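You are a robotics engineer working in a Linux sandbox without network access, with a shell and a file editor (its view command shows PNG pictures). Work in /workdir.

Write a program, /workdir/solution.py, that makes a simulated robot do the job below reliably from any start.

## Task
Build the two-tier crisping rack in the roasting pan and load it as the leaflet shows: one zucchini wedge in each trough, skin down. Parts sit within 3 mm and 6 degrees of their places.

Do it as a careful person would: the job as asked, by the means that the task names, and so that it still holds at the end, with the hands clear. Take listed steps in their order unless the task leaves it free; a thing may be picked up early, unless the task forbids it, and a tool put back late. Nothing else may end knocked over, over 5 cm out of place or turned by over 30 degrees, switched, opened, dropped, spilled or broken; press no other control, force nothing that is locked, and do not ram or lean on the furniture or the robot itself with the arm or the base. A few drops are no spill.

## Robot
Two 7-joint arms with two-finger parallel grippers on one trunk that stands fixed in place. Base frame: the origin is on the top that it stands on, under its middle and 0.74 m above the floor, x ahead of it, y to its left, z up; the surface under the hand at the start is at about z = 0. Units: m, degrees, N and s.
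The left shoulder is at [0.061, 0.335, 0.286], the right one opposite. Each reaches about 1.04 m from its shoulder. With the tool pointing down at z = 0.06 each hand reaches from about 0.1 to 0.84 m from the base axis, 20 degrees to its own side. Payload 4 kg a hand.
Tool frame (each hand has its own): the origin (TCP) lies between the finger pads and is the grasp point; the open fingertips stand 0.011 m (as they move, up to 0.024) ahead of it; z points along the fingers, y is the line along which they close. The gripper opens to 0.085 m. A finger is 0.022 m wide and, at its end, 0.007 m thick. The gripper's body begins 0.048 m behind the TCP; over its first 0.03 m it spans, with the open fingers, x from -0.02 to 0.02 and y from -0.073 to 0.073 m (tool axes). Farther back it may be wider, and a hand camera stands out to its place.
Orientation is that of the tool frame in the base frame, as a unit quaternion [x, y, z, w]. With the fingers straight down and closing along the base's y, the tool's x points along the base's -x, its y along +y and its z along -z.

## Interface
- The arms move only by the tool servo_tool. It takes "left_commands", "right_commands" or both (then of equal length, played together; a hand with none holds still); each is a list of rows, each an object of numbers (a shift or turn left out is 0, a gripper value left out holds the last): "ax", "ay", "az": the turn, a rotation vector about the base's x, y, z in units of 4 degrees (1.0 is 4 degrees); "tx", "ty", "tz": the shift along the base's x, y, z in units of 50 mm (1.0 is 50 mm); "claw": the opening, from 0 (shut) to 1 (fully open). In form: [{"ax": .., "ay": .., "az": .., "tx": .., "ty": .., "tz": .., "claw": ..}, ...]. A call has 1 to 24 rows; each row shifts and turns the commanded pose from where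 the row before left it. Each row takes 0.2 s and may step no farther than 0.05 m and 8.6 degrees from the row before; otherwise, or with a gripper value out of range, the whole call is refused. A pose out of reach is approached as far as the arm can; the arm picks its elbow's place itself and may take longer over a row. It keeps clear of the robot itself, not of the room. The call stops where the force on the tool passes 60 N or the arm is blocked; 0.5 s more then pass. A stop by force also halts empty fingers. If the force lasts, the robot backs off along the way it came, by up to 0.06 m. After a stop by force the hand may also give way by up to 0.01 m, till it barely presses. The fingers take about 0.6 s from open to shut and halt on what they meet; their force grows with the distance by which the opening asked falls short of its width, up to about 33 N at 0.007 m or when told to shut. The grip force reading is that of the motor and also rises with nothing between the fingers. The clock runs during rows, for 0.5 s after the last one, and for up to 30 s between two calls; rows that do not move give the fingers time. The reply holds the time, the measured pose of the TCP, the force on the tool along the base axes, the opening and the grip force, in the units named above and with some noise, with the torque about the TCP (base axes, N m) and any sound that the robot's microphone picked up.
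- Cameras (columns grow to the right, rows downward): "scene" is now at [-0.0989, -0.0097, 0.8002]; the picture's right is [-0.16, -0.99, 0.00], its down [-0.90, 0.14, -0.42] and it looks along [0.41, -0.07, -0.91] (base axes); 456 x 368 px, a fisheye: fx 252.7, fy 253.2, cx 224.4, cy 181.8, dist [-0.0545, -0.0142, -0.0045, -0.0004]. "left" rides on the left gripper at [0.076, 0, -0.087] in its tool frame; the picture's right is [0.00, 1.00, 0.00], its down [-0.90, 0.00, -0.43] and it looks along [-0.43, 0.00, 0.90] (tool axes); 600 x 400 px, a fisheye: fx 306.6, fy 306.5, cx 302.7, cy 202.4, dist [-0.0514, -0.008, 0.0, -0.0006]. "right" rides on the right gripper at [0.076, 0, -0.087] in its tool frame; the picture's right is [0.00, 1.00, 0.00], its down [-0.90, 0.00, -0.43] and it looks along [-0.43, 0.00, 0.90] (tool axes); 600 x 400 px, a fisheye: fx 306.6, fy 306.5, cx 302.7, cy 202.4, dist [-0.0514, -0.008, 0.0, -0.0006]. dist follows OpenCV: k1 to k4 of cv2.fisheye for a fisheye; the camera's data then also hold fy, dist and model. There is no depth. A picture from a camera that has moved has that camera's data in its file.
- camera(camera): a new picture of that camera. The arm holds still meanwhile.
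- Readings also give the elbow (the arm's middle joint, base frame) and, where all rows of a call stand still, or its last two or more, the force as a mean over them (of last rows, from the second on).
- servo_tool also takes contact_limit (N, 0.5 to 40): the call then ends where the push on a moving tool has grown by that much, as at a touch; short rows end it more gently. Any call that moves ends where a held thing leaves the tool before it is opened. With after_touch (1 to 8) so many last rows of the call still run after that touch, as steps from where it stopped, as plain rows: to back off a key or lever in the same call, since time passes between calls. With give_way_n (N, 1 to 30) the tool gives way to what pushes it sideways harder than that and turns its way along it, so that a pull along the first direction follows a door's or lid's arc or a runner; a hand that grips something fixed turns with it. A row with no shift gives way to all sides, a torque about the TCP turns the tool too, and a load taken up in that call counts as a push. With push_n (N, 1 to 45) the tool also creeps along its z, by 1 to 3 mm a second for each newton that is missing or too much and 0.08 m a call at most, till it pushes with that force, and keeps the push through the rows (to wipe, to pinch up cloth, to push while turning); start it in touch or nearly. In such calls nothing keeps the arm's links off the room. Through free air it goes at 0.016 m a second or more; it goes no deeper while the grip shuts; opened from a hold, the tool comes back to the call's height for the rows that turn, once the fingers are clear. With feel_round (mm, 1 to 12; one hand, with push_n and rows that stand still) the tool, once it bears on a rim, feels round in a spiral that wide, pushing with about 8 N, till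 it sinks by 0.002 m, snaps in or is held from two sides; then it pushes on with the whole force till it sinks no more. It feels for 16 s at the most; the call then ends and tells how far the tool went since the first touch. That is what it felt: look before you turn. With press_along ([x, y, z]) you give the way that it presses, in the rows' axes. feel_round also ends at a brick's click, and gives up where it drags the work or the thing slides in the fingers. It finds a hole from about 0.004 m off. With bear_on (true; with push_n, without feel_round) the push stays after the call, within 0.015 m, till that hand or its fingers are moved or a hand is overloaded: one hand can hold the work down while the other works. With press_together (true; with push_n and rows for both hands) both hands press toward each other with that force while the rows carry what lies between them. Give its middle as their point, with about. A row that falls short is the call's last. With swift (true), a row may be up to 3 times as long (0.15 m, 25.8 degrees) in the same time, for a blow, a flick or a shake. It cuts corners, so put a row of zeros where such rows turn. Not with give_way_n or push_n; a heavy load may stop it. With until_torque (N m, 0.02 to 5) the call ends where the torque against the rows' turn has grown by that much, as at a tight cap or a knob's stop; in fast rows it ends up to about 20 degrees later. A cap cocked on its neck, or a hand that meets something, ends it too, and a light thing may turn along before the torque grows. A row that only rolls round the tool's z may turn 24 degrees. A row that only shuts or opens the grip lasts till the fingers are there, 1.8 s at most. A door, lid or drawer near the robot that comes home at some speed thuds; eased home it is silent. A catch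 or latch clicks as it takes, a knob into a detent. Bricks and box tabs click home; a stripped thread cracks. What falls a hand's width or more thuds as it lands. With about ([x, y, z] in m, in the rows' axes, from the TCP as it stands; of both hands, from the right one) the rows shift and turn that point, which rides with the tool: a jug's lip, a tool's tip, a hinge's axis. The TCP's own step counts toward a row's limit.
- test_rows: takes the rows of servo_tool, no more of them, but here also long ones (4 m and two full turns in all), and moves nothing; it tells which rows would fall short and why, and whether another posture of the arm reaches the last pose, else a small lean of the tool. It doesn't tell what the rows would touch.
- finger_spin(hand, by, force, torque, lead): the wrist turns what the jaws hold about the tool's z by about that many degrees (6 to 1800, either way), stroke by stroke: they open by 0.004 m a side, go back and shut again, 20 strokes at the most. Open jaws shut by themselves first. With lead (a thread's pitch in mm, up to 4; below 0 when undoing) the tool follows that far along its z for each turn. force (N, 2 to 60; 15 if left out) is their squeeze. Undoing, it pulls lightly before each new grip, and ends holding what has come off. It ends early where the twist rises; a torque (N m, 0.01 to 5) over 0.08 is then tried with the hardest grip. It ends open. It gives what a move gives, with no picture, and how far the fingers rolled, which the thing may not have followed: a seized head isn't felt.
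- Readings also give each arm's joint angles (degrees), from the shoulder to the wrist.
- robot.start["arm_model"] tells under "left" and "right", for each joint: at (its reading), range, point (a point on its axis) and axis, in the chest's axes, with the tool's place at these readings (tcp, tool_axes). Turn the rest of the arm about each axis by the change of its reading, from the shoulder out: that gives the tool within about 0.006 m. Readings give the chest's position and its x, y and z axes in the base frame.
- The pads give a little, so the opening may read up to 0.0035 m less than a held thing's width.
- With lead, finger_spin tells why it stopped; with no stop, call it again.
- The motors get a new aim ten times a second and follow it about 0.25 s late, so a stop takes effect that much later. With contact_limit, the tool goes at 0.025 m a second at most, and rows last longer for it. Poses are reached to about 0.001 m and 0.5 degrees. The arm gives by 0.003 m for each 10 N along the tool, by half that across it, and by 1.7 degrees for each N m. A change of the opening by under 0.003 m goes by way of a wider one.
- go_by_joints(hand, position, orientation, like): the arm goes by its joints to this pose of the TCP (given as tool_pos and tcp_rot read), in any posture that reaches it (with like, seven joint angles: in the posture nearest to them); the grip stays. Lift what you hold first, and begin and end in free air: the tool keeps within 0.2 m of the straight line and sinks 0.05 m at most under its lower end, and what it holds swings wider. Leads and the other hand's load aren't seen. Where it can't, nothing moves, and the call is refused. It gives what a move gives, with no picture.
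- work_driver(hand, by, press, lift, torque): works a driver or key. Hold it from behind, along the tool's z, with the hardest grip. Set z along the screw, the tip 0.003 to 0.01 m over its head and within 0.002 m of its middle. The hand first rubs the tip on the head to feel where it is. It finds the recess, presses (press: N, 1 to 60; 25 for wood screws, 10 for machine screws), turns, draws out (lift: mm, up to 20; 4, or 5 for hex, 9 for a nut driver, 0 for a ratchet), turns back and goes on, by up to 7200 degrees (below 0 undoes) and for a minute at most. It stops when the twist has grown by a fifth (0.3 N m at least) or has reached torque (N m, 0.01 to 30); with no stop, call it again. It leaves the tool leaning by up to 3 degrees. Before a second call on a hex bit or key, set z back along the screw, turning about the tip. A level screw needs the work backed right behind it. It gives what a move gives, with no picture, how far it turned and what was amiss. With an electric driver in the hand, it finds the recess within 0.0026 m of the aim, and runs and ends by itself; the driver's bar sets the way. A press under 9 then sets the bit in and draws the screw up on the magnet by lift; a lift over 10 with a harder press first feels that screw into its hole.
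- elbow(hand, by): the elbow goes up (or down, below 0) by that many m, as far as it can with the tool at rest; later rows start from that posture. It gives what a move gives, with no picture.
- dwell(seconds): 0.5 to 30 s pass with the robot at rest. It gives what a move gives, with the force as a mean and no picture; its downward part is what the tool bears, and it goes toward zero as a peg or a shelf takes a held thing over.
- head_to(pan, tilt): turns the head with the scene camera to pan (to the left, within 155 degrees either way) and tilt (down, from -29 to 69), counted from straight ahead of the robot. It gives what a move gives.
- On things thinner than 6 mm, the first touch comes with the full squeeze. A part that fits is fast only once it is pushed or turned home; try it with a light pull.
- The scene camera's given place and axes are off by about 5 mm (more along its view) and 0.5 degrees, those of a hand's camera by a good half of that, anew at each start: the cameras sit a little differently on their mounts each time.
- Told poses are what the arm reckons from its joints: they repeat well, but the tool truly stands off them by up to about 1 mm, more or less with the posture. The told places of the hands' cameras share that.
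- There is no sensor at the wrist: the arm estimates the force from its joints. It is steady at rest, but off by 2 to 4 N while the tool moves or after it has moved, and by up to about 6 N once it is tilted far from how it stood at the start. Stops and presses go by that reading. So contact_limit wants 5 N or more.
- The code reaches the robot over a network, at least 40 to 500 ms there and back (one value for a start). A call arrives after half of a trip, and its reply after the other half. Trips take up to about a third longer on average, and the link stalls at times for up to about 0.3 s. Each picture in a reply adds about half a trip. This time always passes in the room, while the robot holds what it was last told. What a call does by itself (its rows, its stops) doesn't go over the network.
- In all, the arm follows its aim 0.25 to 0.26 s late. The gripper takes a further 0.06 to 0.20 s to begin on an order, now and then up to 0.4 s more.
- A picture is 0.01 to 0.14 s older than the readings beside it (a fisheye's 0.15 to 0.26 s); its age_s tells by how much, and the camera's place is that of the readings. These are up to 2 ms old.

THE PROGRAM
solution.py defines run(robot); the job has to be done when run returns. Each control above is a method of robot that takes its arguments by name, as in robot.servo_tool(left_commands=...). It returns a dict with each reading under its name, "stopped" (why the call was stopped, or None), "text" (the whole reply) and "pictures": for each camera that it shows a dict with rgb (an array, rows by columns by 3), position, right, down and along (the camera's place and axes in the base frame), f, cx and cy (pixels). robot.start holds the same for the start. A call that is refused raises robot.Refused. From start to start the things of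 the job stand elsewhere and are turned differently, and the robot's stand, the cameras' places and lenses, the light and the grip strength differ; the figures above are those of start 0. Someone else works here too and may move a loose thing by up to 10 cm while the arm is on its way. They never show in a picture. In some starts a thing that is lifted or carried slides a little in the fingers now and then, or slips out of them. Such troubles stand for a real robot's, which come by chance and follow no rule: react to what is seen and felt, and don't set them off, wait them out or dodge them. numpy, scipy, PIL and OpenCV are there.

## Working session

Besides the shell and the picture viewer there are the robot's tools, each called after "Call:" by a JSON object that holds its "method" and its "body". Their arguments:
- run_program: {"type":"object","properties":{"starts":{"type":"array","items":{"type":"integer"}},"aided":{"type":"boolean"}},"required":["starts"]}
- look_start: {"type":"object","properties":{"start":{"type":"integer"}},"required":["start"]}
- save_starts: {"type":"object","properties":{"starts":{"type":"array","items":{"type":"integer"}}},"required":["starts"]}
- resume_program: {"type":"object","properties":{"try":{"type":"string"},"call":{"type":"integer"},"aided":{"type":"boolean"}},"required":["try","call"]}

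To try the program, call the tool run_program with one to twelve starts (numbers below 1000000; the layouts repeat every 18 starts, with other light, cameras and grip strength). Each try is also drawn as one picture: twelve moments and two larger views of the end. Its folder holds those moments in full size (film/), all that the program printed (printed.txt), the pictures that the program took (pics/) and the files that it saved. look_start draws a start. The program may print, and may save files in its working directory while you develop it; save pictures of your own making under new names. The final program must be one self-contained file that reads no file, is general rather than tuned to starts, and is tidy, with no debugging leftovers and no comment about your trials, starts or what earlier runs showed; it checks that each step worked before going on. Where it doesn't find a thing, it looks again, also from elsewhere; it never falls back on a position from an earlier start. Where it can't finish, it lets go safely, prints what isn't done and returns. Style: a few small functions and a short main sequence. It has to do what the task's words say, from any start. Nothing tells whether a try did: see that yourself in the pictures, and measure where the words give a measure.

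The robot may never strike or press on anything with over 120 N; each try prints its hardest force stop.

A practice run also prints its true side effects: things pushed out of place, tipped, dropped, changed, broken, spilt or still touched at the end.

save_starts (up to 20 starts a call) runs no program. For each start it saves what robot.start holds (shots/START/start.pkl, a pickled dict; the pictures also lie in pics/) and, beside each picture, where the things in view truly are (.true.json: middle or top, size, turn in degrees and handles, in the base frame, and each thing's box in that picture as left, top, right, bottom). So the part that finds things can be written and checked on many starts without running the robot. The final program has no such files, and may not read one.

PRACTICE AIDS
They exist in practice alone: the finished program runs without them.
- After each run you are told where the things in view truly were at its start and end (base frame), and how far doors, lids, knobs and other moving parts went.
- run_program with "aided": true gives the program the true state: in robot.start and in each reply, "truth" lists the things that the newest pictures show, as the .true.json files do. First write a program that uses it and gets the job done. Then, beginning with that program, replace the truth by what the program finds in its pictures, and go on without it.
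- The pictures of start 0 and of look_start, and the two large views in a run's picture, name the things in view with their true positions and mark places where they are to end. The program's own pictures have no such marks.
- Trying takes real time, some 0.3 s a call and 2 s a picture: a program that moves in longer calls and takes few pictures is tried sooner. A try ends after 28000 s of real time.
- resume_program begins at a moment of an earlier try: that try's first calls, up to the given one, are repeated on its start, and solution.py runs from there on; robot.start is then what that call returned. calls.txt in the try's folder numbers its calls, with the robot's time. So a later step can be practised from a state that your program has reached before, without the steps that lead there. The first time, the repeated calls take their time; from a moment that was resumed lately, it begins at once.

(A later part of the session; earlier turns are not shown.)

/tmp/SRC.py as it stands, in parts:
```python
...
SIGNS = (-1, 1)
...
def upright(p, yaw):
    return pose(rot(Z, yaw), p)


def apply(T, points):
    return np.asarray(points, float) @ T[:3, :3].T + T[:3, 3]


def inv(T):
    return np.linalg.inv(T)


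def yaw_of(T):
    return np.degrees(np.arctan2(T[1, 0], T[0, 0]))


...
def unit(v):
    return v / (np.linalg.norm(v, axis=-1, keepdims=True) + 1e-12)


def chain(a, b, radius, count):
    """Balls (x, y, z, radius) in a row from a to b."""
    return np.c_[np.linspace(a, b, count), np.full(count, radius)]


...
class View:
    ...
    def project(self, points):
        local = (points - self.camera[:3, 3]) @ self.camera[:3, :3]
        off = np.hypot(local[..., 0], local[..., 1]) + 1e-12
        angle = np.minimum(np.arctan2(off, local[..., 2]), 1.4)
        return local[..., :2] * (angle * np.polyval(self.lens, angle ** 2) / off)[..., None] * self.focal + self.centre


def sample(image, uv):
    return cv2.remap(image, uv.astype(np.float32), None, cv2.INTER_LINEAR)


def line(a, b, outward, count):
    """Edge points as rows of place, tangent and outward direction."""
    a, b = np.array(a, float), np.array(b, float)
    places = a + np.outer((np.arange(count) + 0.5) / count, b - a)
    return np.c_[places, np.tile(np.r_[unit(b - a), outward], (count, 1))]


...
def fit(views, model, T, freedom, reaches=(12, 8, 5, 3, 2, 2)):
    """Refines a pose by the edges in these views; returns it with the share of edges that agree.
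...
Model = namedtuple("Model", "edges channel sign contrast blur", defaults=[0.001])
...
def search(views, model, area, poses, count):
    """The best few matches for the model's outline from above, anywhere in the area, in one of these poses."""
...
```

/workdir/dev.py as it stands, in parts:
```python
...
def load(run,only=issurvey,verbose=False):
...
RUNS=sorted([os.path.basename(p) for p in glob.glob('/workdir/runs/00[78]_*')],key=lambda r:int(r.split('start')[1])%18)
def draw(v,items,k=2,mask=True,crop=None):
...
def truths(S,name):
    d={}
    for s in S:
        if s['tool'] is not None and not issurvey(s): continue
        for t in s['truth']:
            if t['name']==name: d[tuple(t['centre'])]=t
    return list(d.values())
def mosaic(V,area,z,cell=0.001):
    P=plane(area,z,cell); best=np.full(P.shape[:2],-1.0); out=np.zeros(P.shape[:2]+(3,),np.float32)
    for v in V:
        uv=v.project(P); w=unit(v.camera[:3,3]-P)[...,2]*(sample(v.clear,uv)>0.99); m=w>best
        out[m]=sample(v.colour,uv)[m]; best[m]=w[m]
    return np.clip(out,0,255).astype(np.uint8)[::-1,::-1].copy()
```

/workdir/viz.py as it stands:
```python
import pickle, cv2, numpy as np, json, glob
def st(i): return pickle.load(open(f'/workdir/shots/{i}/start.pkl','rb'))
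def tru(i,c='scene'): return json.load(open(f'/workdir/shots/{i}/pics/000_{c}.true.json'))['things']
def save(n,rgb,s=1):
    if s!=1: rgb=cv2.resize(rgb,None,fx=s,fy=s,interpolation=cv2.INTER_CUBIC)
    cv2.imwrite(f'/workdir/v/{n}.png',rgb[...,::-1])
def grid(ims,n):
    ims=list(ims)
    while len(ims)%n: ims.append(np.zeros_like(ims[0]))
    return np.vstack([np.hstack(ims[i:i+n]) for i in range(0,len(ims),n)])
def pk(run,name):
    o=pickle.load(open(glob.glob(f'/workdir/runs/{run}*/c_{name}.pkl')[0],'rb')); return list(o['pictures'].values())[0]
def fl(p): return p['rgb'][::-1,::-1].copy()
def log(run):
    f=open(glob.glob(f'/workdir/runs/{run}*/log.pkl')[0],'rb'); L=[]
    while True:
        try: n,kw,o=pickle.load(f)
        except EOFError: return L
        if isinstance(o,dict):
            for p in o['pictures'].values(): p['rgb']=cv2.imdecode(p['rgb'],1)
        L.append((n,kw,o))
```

View /workdir/start0/pics/000_scene.png

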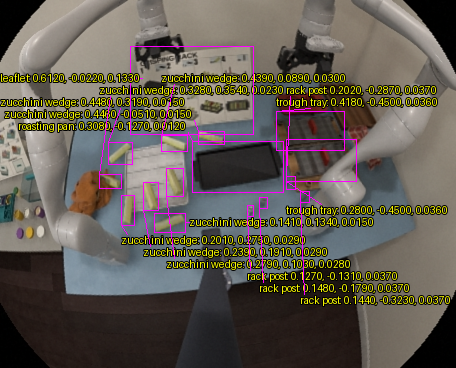

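```bash
cd /workdir; cat t7.py t8.py t9.py; ls runs runs/008_*start4[0-9]* | head -80; python3 -c "
from viz import *
for t in tru(0): print(t)
"
```

```text
from dev import *
D={r:load(r) for r in RUNS}
for rad,con,blur in [(0.0095,1,0.001),(0.0095,2,0.001),(0.009,1,0.0015),(0.0095,2,0.0015),(0.0095,0.5,0.0015)]:
  CAP=Model(lambda eye:ring(Z*0.023,rad,24),'tint',1,con,blur); ranks=[]; marg=[]
  for r in RUNS:
    V,S=D[r]; y0=truths(S,'trough tray')[0]['centre'][1]+0.325
    area=[(0.03,y0-0.68),(0.56,y0+0.68)]; t0=time.time()
    C=search(V,CAP,area,[shift(z=0.037),shift(z=0.049)],60); t1=time.time()
    tr=np.array([t['centre'] for t in truths(S,'rack post') if t['tilt']<10])
    P=np.array([T[:3,3] for T,_ in C]); d=cdist(tr,P)
    rk=np.where(d.min(1)<0.014,d.argmin(1),99); ranks.append(sorted(rk.tolist()))
  print(rad,con,blur,ranks)
from dev import *
def wedge_truth(t): return np.array(t['centre'])
for r in RUNS:
    V,S=load(r); y0=truths(S,'trough tray')[0]['centre'][1]+0.325
    area=[(0.03,y0-0.68),(0.58,y0+0.68)]; t0=time.time()
    C=search(V,PAN,area,[upright((0,0,0),a) for a in range(-90,90,3)],2); t=truths(S,'roasting pan')[0]
    T,sh=fit(V,PAN,C[0][0],[0.005,0.005,0.0005,0.05,0.05,2],(6,4,3,2,2))
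    o='pan %.2f sh %.2f %s %.1f |'%(C[0][1],sh,((T[:3,3]-t['centre']+[0,0,0.012])*1000).round(1),yaw_of(T)-t['yaw']-90)
    C=search(V,HANDLE,area,[upright((0,0,z),a) for a in range(-90,90,5) for z in(0.002,0.012)],6)
    for T,sc in C:
        T,_=fit(V,HANDLE,T,[0.003,0.003,0.004,0.05,0.05,3],(5,3,2))
        T,sh=fit(V,TRAY,T,[0.002,0.002,0.003,0.5,0.5,2],(5,3,2,2))
        o+=' %.2f/%.2f'%(sc,sh)+(str(((T[:3,3]-[0,y0-0.325,0])*1000).round(1)) if sh>0.5 else '')
    print(r,o)
    t1=time.time()
    C=search(V,WEDGE,area,[upright((0,0,z),a) for a in range(0,180,10) for z in(0.002,0.016)],24)
    W=truths(S,'zucchini wedge'); tr=np.array([t['centre'] for t in W]); o=[]
    for T,sc in C:
        T2,sh=fit(V,WEDGE,T,[0.006,0.004,0.008,8,10,6],(10,8,5,3,2,2))
        d=np.linalg.norm(tr-apply(T2,Z*0.0145),axis=1); o.append((d.argmin() if d.min()<0.012 else -1,sc,sh,d.min(),T2))
    best={}
    for x in o:
        if x[0]>=0 and (x[0] not in best or x[2]>best[x[0]][2]): best[x[0]]=x
    print('    ',len(best),len(W),' '.join('%.2f/%.2f/%.1f/%.0f'%(sc,sh,d*1000,np.degrees(np.arccos(T[2,2]))-W[k]['tilt']) for k,sc,sh,d,T in best.values()),' F:',' '.join('%.2f/%.2f'%(x[1],x[2]) for x in sorted([x for x in o if x[0]<0],key=lambda x:-x[2])[:2]),'%.1f %.1f'%(t1-t0,time.time()-t1))
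from dev import *
from scipy.optimize import least_squares
cal=pickle.load(open('cal.pkl','rb'))
def plate(P):
    e=[]
    for s in SIGNS:
        e+=[line((P[0],s*0.0048,P[1]+P[3]),(P[0],s*(P[2]-0.0006),P[1]),Z,8),
            line((P[0],s*P[2],P[1]-0.0003),(P[0],s*P[2],P[1]-0.001),s*Y,3),
            line((P[4],s*P[5],P[6]),(P[4],s*(P[5]+P[7]),P[6]+0.012),-s*Y,10)]
    return np.vstack(e)
data=[]
for (r,h,var),(M0,M) in cal.items():
    if var!='c': continue
    S=[s for s in shots(r) if s['cam']==h and s['w']>0.084]
    p=dict(S[0]['pic']); p['rgb']=np.max([q['pic']['rgb'] for q in S],axis=0)
    v=View(p,M); data.append(v)
P=np.array([0.0375,-0.0657,0.009,0,0.0195,0.026,-0.056,0.008])
if len(sys.argv)>1: P=np.array(eval(sys.argv[1]))
for reach in eval(sys.argv[2]) if len(sys.argv)>2 else ():
    D=[]
    for v in data:
        v.clear[:]=1
        f=find_edges(v,Model(lambda eye:plate(P),'grey',1,5),np.eye(4),reach)
        if f is None or len(f[0])<42: print('skip'); continue
        D.append((v,f[1],(v.project(f[0])*f[1]).sum(1)+f[2],f[3]))
    P0=P.copy()
    res=lambda P:np.concatenate([wt*((v.project(plate(P)[:,:3])*n).sum(1)-t) for v,n,t,wt in D]+[(P-P0)/0.003])
    P=least_squares(res,P,loss='cauchy',x_scale=1e-3).x; print((P*1000).round(2).tolist(),np.median(abs(res(P))))
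save('a',grid([draw(v,[(Model(lambda eye:plate(P),'grey',1,5),np.eye(4))],3,False)[960:1200,450:1380] for v in data],2))
runs:
002_start3
003_start0
004_start0
005_start0
006_start20
006_start21
006_start22
007_start36
007_start37
007_start38
007_start39
007_start41
007_start42
007_start43
007_start45
007_start48
007_start49
007_start50
007_start51
008_start40
008_start44
008_start46
008_start47
008_start52
008_start53

runs/008_start40:
calls.txt
film
film.png
log.pkl
pics
printed.txt
solution.py

runs/008_start44:
calls.txt
film
film.png
log.pkl
pics
printed.txt
solution.py

runs/008_start46:
calls.txt
film
film.png
log.pkl
pics
printed.txt
solution.py

runs/008_start47:
calls.txt
film
film.png
log.pkl
pics
printed.txt
solution.py
{'name': 'roasting pan', 'centre': [0.308, -0.127, 0.012], 'size': [0.316, 0.142, 0.024], 'yaw': -89.0, 'tilt': 0, 'foot_top_z': [0.0, 0.024], 'box': [192, 141, 283, 192]}
{'name': 'trough tray', 'centre': [0.28, -0.45, 0.036], 'size': [0.262, 0.128, 0.048], 'yaw': -90.0, 'tilt': 0, 'foot_top_z': [0.012, 0.06], 'box': [286, 139, 356, 181]}
{'name': 'zucchini wedge', 'centre': [0.201, 0.275, 0.029], 'size': [0.031, 0.1, 0.029], 'yaw': 83.0, 'tilt': 3, 'foot_top_z': [0.012, 0.047], 'box': [121, 195, 134, 225]}
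{'name': 'zucchini wedge', 'centre': [0.141, 0.134, 0.015], 'size': [0.031, 0.1, 0.029], 'yaw': 13.0, 'tilt': 0, 'foot_top_z': [0.0, 0.029], 'box': [154, 213, 185, 232]}
{'name': 'zucchini wedge', 'centre': [0.239, 0.191, 0.029], 'size': [0.031, 0.1, 0.029], 'yaw': -74.0, 'tilt': 1, 'foot_top_z': [0.013, 0.044], 'box': [143, 182, 158, 210]}
{'name': 'zucchini wedge', 'centre': [0.446, -0.051, 0.015], 'size': [0.031, 0.1, 0.029], 'yaw': -31.0, 'tilt': 0, 'foot_top_z': [0.0, 0.029], 'box': [198, 131, 224, 144]}
{'name': 'trough tray', 'centre': [0.418, -0.45, 0.036], 'size': [0.262, 0.128, 0.048], 'yaw': -90.0, 'tilt': 0, 'foot_top_z': [0.012, 0.06], 'box': [276, 111, 344, 150]}
{'name': 'zucchini wedge', 'centre': [0.448, 0.319, 0.015], 'size': [0.031, 0.1, 0.029], 'yaw': 36.0, 'tilt': 0, 'foot_top_z': [0.0, 0.029], 'box': [108, 142, 132, 164]}
{'name': 'zucchini wedge', 'centre': [0.279, 0.103, 0.028], 'size': [0.031, 0.1, 0.029], 'yaw': -74.0, 'tilt': 0, 'foot_top_z': [0.013, 0.042], 'box': [166, 168, 183, 196]}
{'name': 'zucchini wedge', 'centre': [0.328, 0.354, 0.023], 'size': [0.031, 0.1, 0.029], 'yaw': -31.0, 'tilt': 4, 'foot_top_z': [0.005, 0.041], 'box': [99, 174, 121, 188]}
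{'name': 'zucchini wedge', 'centre': [0.439, 0.089, 0.03], 'size': [0.031, 0.1, 0.029], 'yaw': -34.0, 'tilt': 0, 'foot_top_z': [0.015, 0.044], 'box': [161, 135, 187, 151]}
{'name': 'rack post', 'centre': [0.202, -0.287, 0.037], 'size': [0.019, 0.019, 0.074], 'yaw': 118.0, 'tilt': 0, 'foot_top_z': [0.0, 0.074], 'box': [286, 176, 295, 189]}
{'name': 'rack post', 'centre': [0.127, -0.131, 0.037], 'size': [0.019, 0.019, 0.074], 'yaw': 111.0, 'tilt': 0, 'foot_top_z': [0.0, 0.074], 'box': [247, 205, 253, 216]}
{'name': 'rack post', 'centre': [0.148, -0.179, 0.037], 'size': [0.019, 0.019, 0.074], 'yaw': -105.0, 'tilt': 0, 'foot_top_z': [0.0, 0.074], 'box': [259, 197, 267, 208]}
{'name': 'rack post', 'centre': [0.144, -0.323, 0.037], 'size': [0.019, 0.019, 0.074], 'yaw': 140.0, 'tilt': 0, 'foot_top_z': [0.0, 0.074], 'box': [300, 191, 309, 202]}
{'name': 'leaflet', 'centre': [0.612, -0.022, 0.133], 'size': [0.42, 0.193, 0.265], 'yaw': -92.0, 'tilt': 0, 'foot_top_z': [0.0, 0.265], 'box': [130, 46, 253, 134]}
```

```bash
cd /workdir; cat > t10.py <<'E'
from dev import *
ims=[]
for r in [RUNS[0],RUNS[3]]:
    V,S=load(r); y0=truths(S,'trough tray')[0]['centre'][1]+0.325
    ims.append(mosaic(V,[(-0.05,y0-0.72),(0.62,y0+0.72)],0.012,0.001))
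save('a',np.vstack(ims))
V,S=load(RUNS[0]); print(len(V))
save('b',grid([draw(v,[],1) for v in V[:6]],3))
E
python3 t10.py
```

```text
9
```

View /workdir/v/a.png

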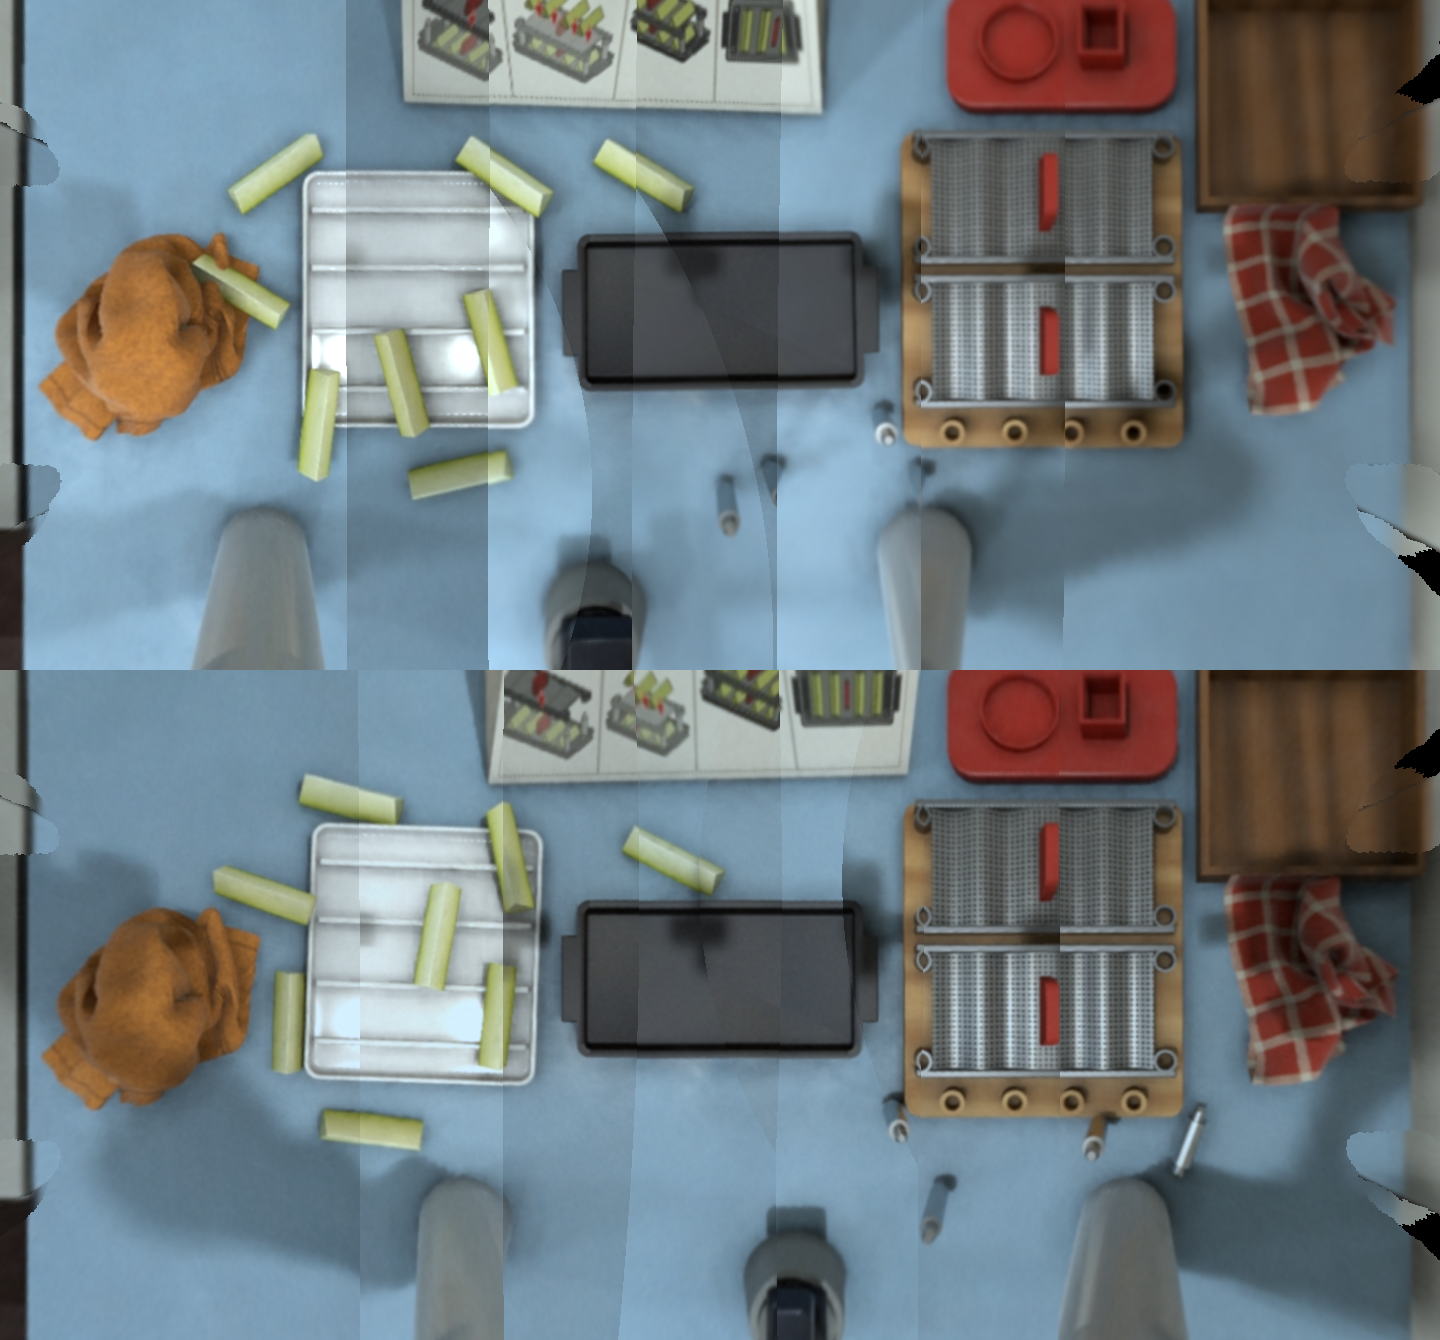

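View /workdir/v/b.png

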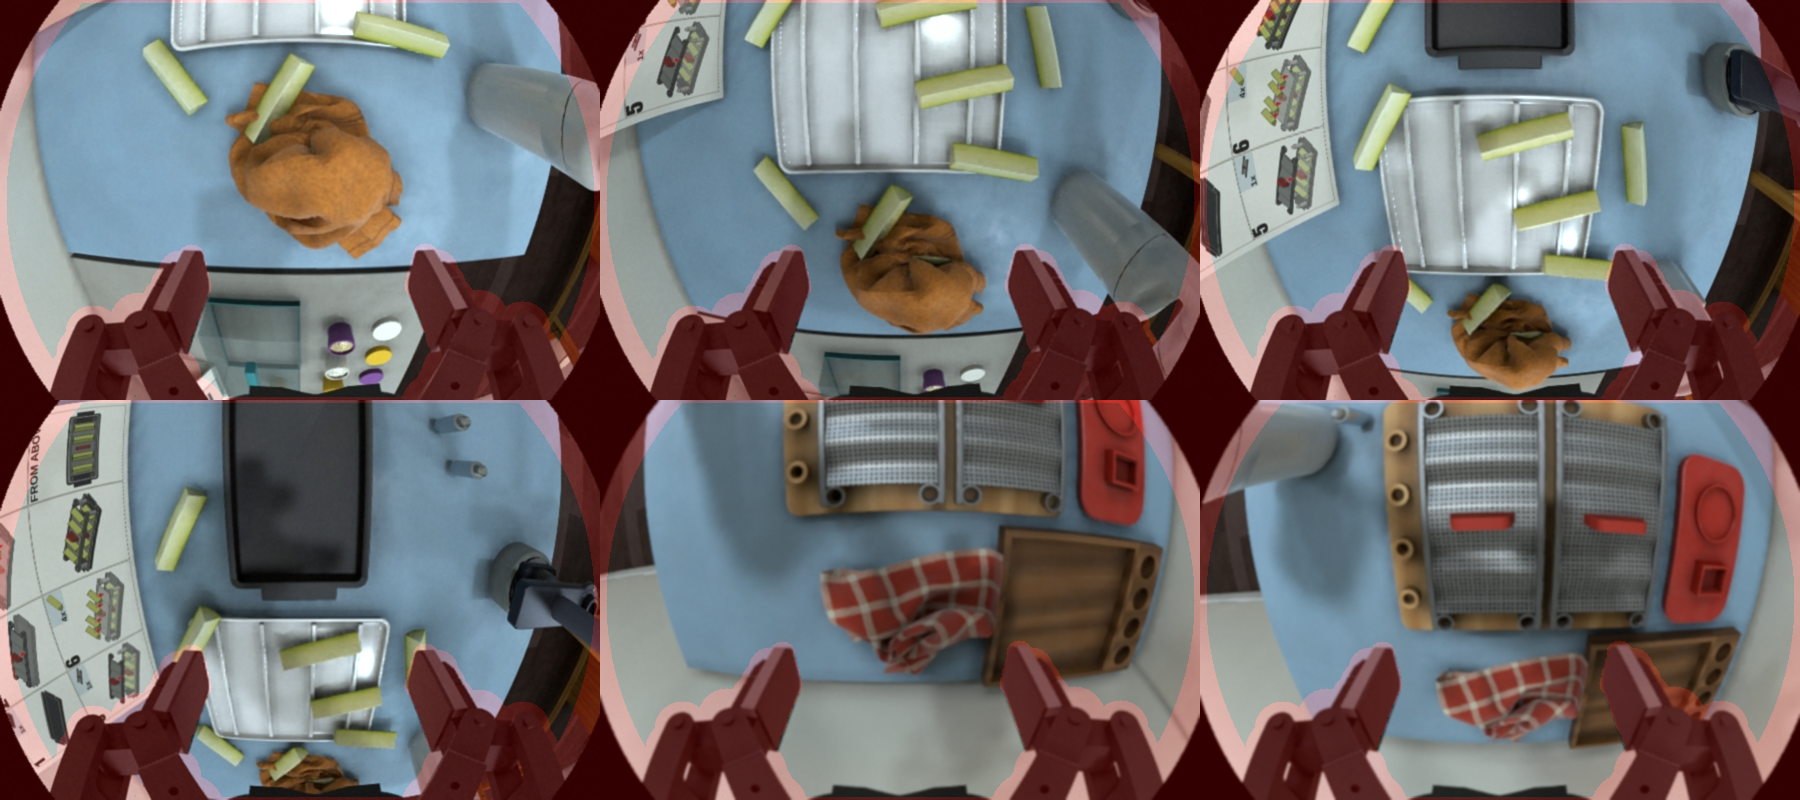

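```bash
cd /workdir; cat > t11.py <<'E'
from dev import *
def box_edges(x,y,z,corner,n):
    return np.vstack([e for s in SIGNS for e in (line((s*x,corner-y,z),(s*x,y-corner,z),s*X,n),line((corner-x,s*y,z),(x-corner,s*y,z),s*Y,n))])
PLATTER=Model(lambda eye:box_edges(0.128,0.116,0.014,0.015,30),'blue',1,2,0.003)
def leaflet_edges(eye):
    up=unit(np.array([0.125,0,0.265]))
    return np.vstack([line(-0.205*Y,0.205*Y,-up,40)]+[line(s*0.21*Y,s*0.21*Y+0.1*up,s*Y,10) for s in SIGNS])
LEAFLET=Model(leaflet_edges,'blue',1,2,0.003)
ims=[]
for r in RUNS:
    V,S=load(r); y0=truths(S,'trough tray')[0]['centre'][1]+0.325
    area=[(0.03,y0-0.68),(0.6,y0+0.68)]; t0=time.time()
    C=search(V,PLATTER,area,[upright((0,0,0),a) for a in range(-90,90,3)],2)
    T,sh=fit(V,PLATTER,C[0][0],[0.005,0.005,0.0005,0.05,0.05,2],(6,4,3,2,2))
    C2=search(V,LEAFLET,area,[upright((0,0,0),a) for a in range(-30,31,3)],2)
    L,sh2=fit(V,LEAFLET,C2[0][0],[0.005,0.02,0.0005,0.05,2,2],(16,10,6,4,3,2)); t=truths(S,'leaflet')[0]
    print(r,'%.2f %.2f'%(C[0][1],sh),(T[:3,3]-[0,y0,0]).round(3),round(yaw_of(T)),'| %.2f %.2f'%(C2[0][1],sh2),apply(inv(L),t['centre']).round(3),round(yaw_of(L)-t['yaw']-90,1),L[:3,2].round(2),'%.1f'%(time.time()-t0))
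    if len(ims)<6:
        v=min(V,key=lambda v:abs(v.camera[1,3]-T[1,3]+0.05)); ims.append(draw(v,[(PLATTER,T),(LEAFLET,L)],1))
save('a',grid(ims,3))
L=log('003'); print([(n,list(o['pictures'])) for n,kw,o in L[:8]]) if glob.glob('runs/003*/log.pkl') else None
E
python3 t11.py 2>&1 | tail -22; python3 -c "
from viz import *
L=log('008_start44'); print(set((n,tuple(o['pictures'])) for n,kw,o in L if isinstance(o,dict)))
m=L[0][2]['arm_model']['left']; print([j['range'] for j in m['joints']] if 'joints' in m else m)
"
```

```text
007_start36 0.51 0.57 [0.321 0.301 0.   ] 0 | 0.53 0.91 [ 0.092 -0.001  0.134] 0.3 [ 0.01 -0.    1.  ] 0.4
007_start37 0.47 0.68 [0.321 0.298 0.001] 0 | 0.56 0.65 [0.096 0.001 0.133] -0.6 [ 0. -0.  1.] 0.4
007_start38 0.40 0.68 [0.316 0.3   0.   ] 0 | 0.55 0.82 [0.096 0.001 0.132] 0.2 [-0.01 -0.    1.  ] 0.4
007_start39 0.41 0.32 [ 0.361 -0.3    0.   ] 0 | 0.58 0.86 [ 0.093 -0.001  0.134] 0.3 [ 0.01 -0.    1.  ] 0.4
Traceback (most recent call last):
  File "/workdir/t11.py", line 16, in <module>
    L,sh2=fit(V,LEAFLET,C2[0][0],[0.005,0.02,0.0005,0.05,2,2],(16,10,6,4,3,2)); t=truths(S,'leaflet')[0]
                                                                                  ~~~~~~~~~~~~~~~~~~~^^^
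IndexError: list index out of range
{('head_to', ()), ('servo_tool', ()), ('camera', ('right',)), ('camera', ('scene',)), ('go_by_joints', ()), ('start', ('scene', 'right', 'left')), ('dwell', ()), ('camera', ('left',))}
{'at': [-57.22, 23.21, 23.42, 78.67, -9.12, 79.98, -99.4], 'range': [[-175.0, 175.0], [-126.0, 126.0], [-175.0, 175.0], [2.0, 145.0], [-175.0, 175.0], [-117.0, 117.0], [-175.0, 175.0]], 'point': [[0.06, 0.33, -0.1283], [0.0555, 0.3329, 0.0], [0.095, 0.4061, 0.1934], [0.1461, 0.4745, 0.3858], [0.186, 0.6758, 0.3485], [0.2034, 0.7787, 0.3301], [0.2035, 0.7786, 0.1626]], 'axis': [[0.0, 0.0, -1.0], [-0.8407, 0.5415, 0.0], [0.2134, 0.3313, 0.9191], [-0.9693, 0.1898, 0.1566], [0.1621, 0.9713, -0.1739], [-0.9864, 0.1647, 0.0005], [-0.0004, 0.0001, -1.0]], 'slides': [False, False, False, False, False, False, False], 'tcp': [0.2034, 0.7787, 0.0206], 'tool_axes': [[-1.0, 0.0013, 0.0004], [0.0013, 1.0, 0.0001], [-0.0004, 0.0001, -1.0]]}
```

View /workdir/v/a.png

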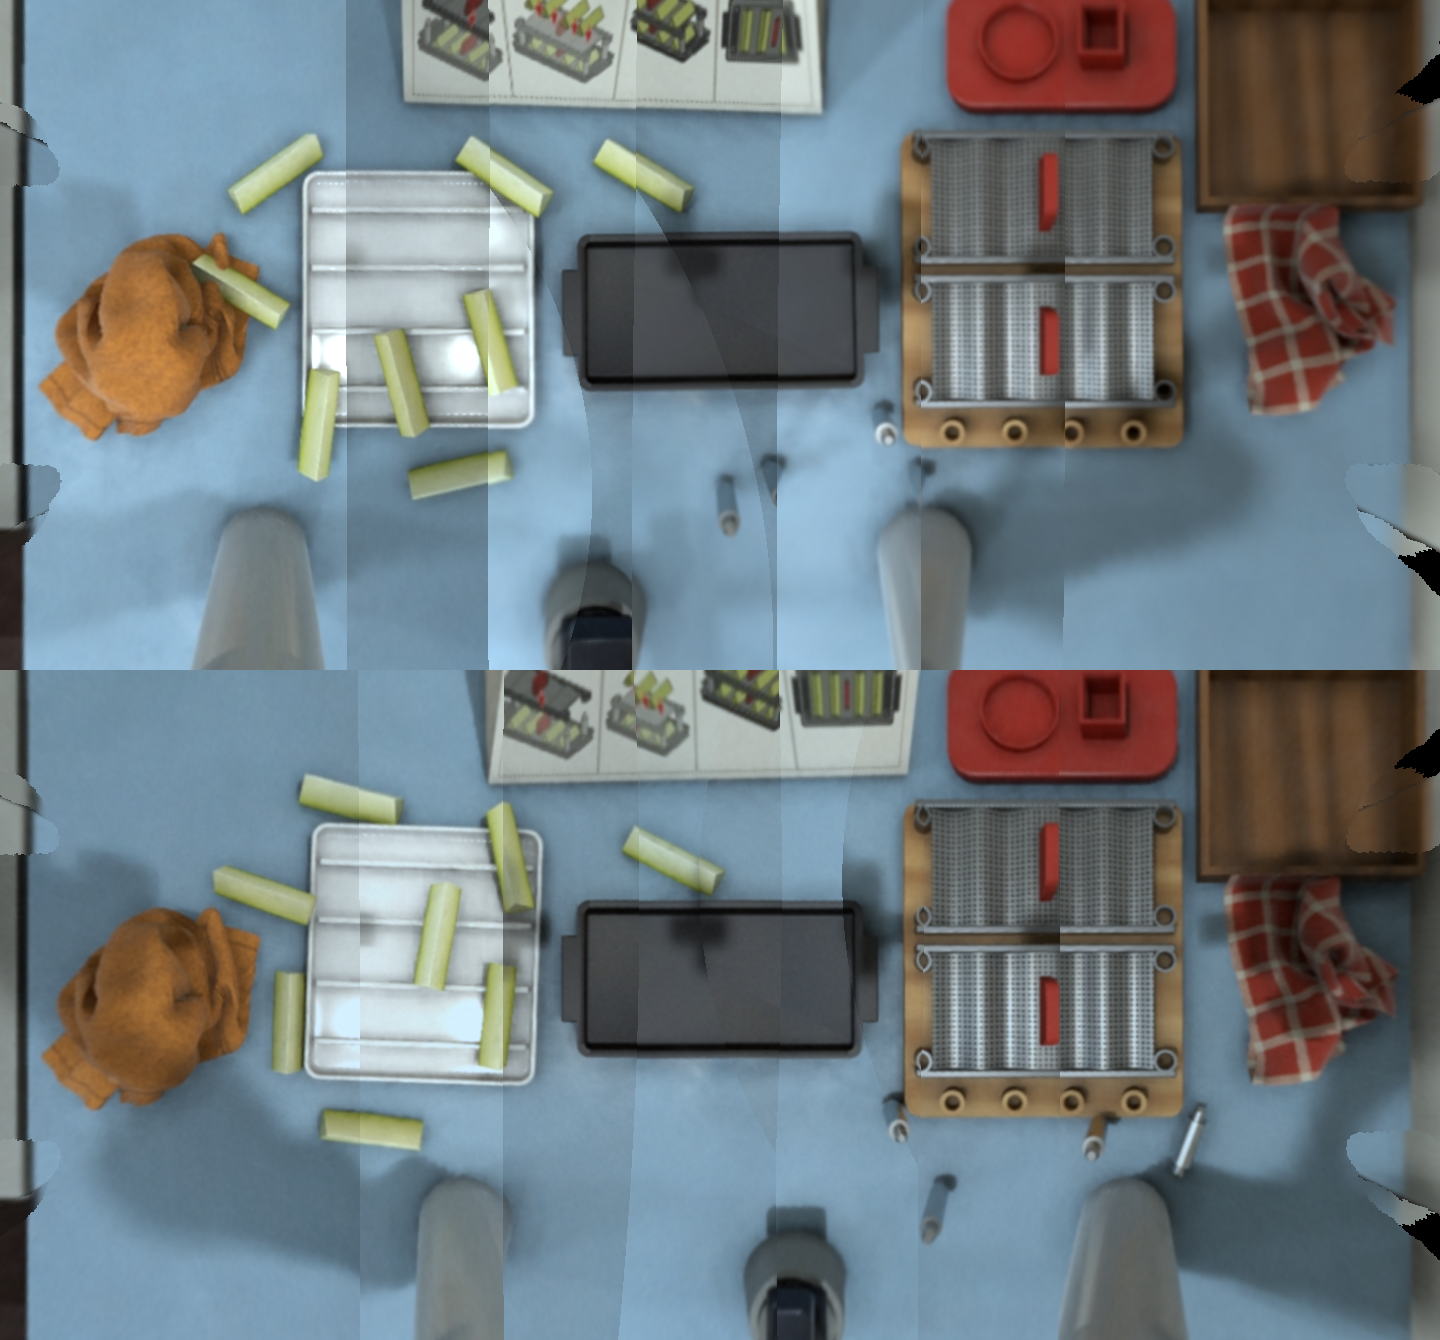

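```bash
cd /workdir; sed -i "s/0.015,30),'blue',1,2,0.003)/0.015,30),'tint',1,2,0.003)/; s/LEAFLET=Model(leaflet_edges,'blue'/LEAFLET=Model(leaflet_edges,'tint'/; s/t=truths(S,'leaflet')\[0\]/t=(truths(S,'leaflet')+[dict(centre=[0,0,0],yaw=0)])[0]/; /^L=log/d" t11.py; python3 t11.py 2>&1 | tail -22
```

```text
007_start36 0.45 0.57 [0.321 0.301 0.   ] 0 | 0.53 0.92 [ 0.092 -0.001  0.134] 0.3 [ 0.01 -0.    1.  ] 0.4
007_start37 0.56 0.82 [0.321 0.298 0.001] 0 | 0.56 0.70 [0.096 0.001 0.133] -0.6 [0. 0. 1.] 0.4
007_start38 0.51 0.74 [0.316 0.3   0.   ] 0 | 0.55 0.84 [0.094 0.    0.133] 0.2 [ 0. -0.  1.] 0.4
007_start39 0.54 0.71 [0.335 0.295 0.001] -2 | 0.58 0.91 [ 0.093 -0.001  0.134] 0.3 [ 0.01 -0.    1.  ] 0.4
008_start40 0.52 0.51 [0.321 0.299 0.   ] 0 | 0.60 0.85 [-0.515 -0.274  0.001] -90.1 [-0. -0.  1.] 0.4
007_start41 0.56 0.69 [0.326 0.313 0.   ] 6 | 0.60 0.83 [-0.514  0.021 -0.023] -90.3 [ 0.04 -0.    1.  ] 0.4
007_start42 0.47 0.60 [0.32  0.297 0.001] 0 | 0.58 0.82 [-0.514  0.125  0.001] -90.1 [-0.  0.  1.] 0.4
007_start43 0.55 0.77 [0.32  0.298 0.   ] 0 | 0.61 0.87 [0.093 0.001 0.134] 0.0 [ 0.01 -0.    1.  ] 0.4
008_start44 0.49 0.43 [0.321 0.297 0.   ] 0 | 0.60 0.83 [-0.514 -0.274 -0.002] -90.1 [0. 0. 1.] 0.4
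007_start45 0.56 0.60 [0.32  0.291 0.001] 0 | 0.56 0.60 [0.096 0.002 0.133] 0.2 [0. 0. 1.] 0.4
008_start46 0.54 0.67 [0.32  0.301 0.   ] 0 | 0.59 0.76 [-0.517 -0.273  0.001] -89.8 [-0. -0.  1.] 0.4
008_start47 0.53 0.56 [0.322 0.296 0.   ] 0 | 0.60 0.79 [-0.516 -0.222 -0.001] -89.9 [ 0. -0.  1.] 0.4
007_start48 0.47 0.52 [0.331 0.297 0.001] 1 | 0.59 0.82 [0.094 0.001 0.133] 0.4 [ 0. -0.  1.] 0.4
007_start49 0.50 0.51 [0.32  0.299 0.001] 0 | 0.56 0.79 [-0.514  0.023 -0.005] -90.2 [ 0.01 -0.    1.  ] 0.4
007_start50 0.54 0.48 [0.319 0.301 0.001] 0 | 0.60 0.80 [-0.519 -0.169 -0.001] -89.3 [0. 0. 1.] 0.4
007_start51 0.49 0.62 [0.313 0.302 0.   ] -1 | 0.55 0.67 [-0.515  0.226 -0.002] -90.2 [ 0. -0.  1.] 0.4
008_start52 0.51 0.57 [0.32  0.298 0.   ] 0 | 0.59 0.83 [0.096 0.001 0.133] 0.0 [-0.  0.  1.] 0.4
008_start53 0.52 0.61 [0.318 0.298 0.001] -1 | 0.58 0.82 [0.096 0.    0.133] 0.4 [0.01 0.   1.  ] 0.4
```

View /workdir/v/a.png

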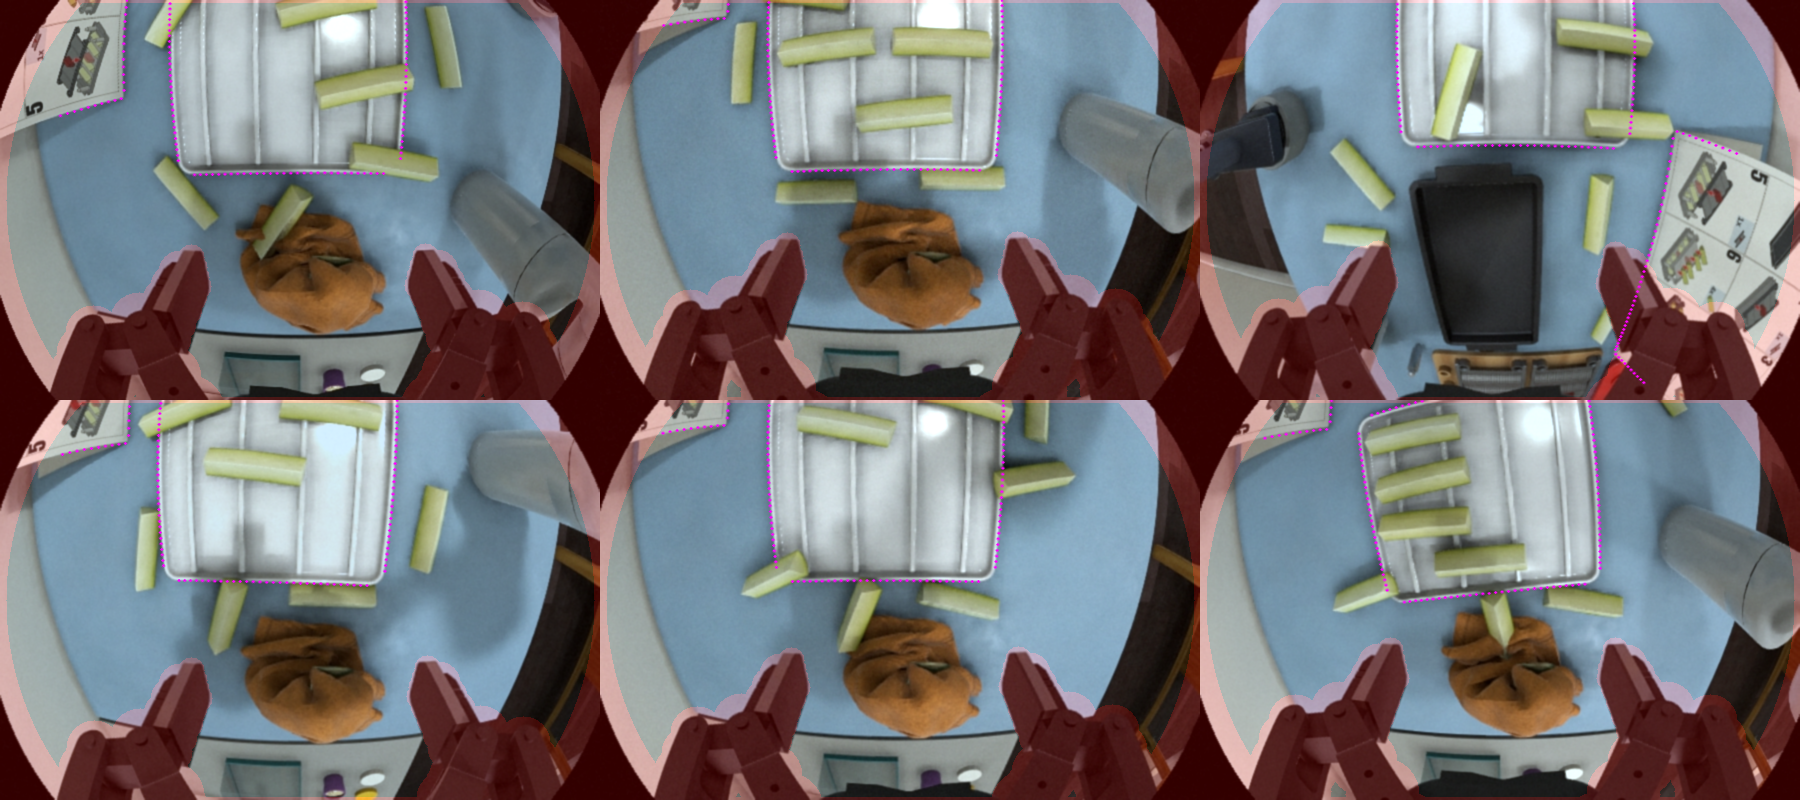

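```bash
cd /workdir; cat > t12.py <<'E'
from dev import *
L=log('008_start44')
o=[o for n,kw,o in L if n=='dwell'][3]; print({k:v for k,v in o.items() if k not in('truth','text','pictures')})
p=[o for n,kw,o in L if n=='camera'][3]['pictures']; print({k:v for k,v in list(p.values())[0].items() if k!='rgb'})
V,S=load('008_start44',only=lambda s:True)
B=np.r_[chain((0,0,0.0),(0,0,0.1),0.045,4),chain((0.05,0,0.12),(-0.02,0,0.12),0.025,4),chain((0,0,0.15),(-0.1,0,0.8),0.03,10)]
vs=sorted(V,key=lambda v:-sample(v.clear,v.project(np.array([[[0,0,0.05],[0,0,0.13],[0,0,0.2],[0.06,0,0.13]]]))).sum())[:6]
ims=[]
for v in vs:
    im=draw(v,[],1,False)
    for z in (0,0.05,0.1,0.15,0.2,0.25):
        for x,c in ((0,(255,255,0)),(0.05,(255,0,255))):
            uv=v.project(np.array([x,0,z])); cv2.circle(im,(int(uv[0]),int(uv[1])),2,c,-1)
    ims.append(im); print(v.camera[:3,3])
save('a',grid(ims,3))
E
python3 t12.py
```

```text
{'stopped': None, 't': 41.5, 'left_tool_pos': [0.3002, 0.3547, 0.2501], 'left_tcp_rot': [0.707, -0.707, 0.0, 0.0], 'left_contact_force': [-0.5, 2.2, -1.1], 'left_mean force': [-0.56, 1.92, -1.17], 'left_ft_torque': [-0.3, 0.2, -0.04], 'left_grip_width': 0.0852, 'left_grasp_force': 0.1, 'left_joint angles': [-5.4, -5.1, 0.8, 122.7, 0.0, 62.4, 96.2], 'left_elbow': [0.0221, 0.3321, 0.7049], 'right_tool_pos': [0.2703, -0.258, 0.3301], 'right_tcp_rot': [1.0, 0.002, 0.002, -0.001], 'right_contact_force': [1.4, 0.1, 0.2], 'right_mean force': [1.21, -0.22, -0.02], 'right_ft_torque': [-0.15, 0.42, 0.05], 'right_grip_width': 0.0852, 'right_grasp_force': 0.0, 'right_joint angles': [18.7, -12.1, 0.2, 112.6, 0.0, 79.2, -18.3], 'right_elbow': [-0.0211, -0.3628, 0.697], 'chest position': [-0.0001, 0.0, 0.2857], 'chest axes': [[1.0, 0.0, 0.0], [0.0, 1.0, 0.0], [0.0, 0.0, 1.0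]], 'head pan, tilt': [0.0, 68.0]}
{'position': array([0.2997, 0.4253, 0.3367]), 'right': array([-1.    ,  0.0003, -0.0009]), 'down': array([-0.0001,  0.9027,  0.4302]), 'along': array([ 0.0009,  0.4302, -0.9027]), 'f': 306.6, 'cx': 302.7, 'cy': 202.4, 'fy': 306.5, 'dist': array([-0.0514, -0.008 ,  0.    , -0.0006]), 'model': 'fisheye', 'age_s': 0.201}
[ 0.3005 -0.0135  0.3407]
[ 0.2983 -0.0004  0.3419]
[ 0.4676 -0.1862  0.2012]
[ 0.3483 -0.0004  0.2674]
[ 0.3483 -0.0004  0.2673]
[ 0.3485 -0.0002  0.267 ]
```

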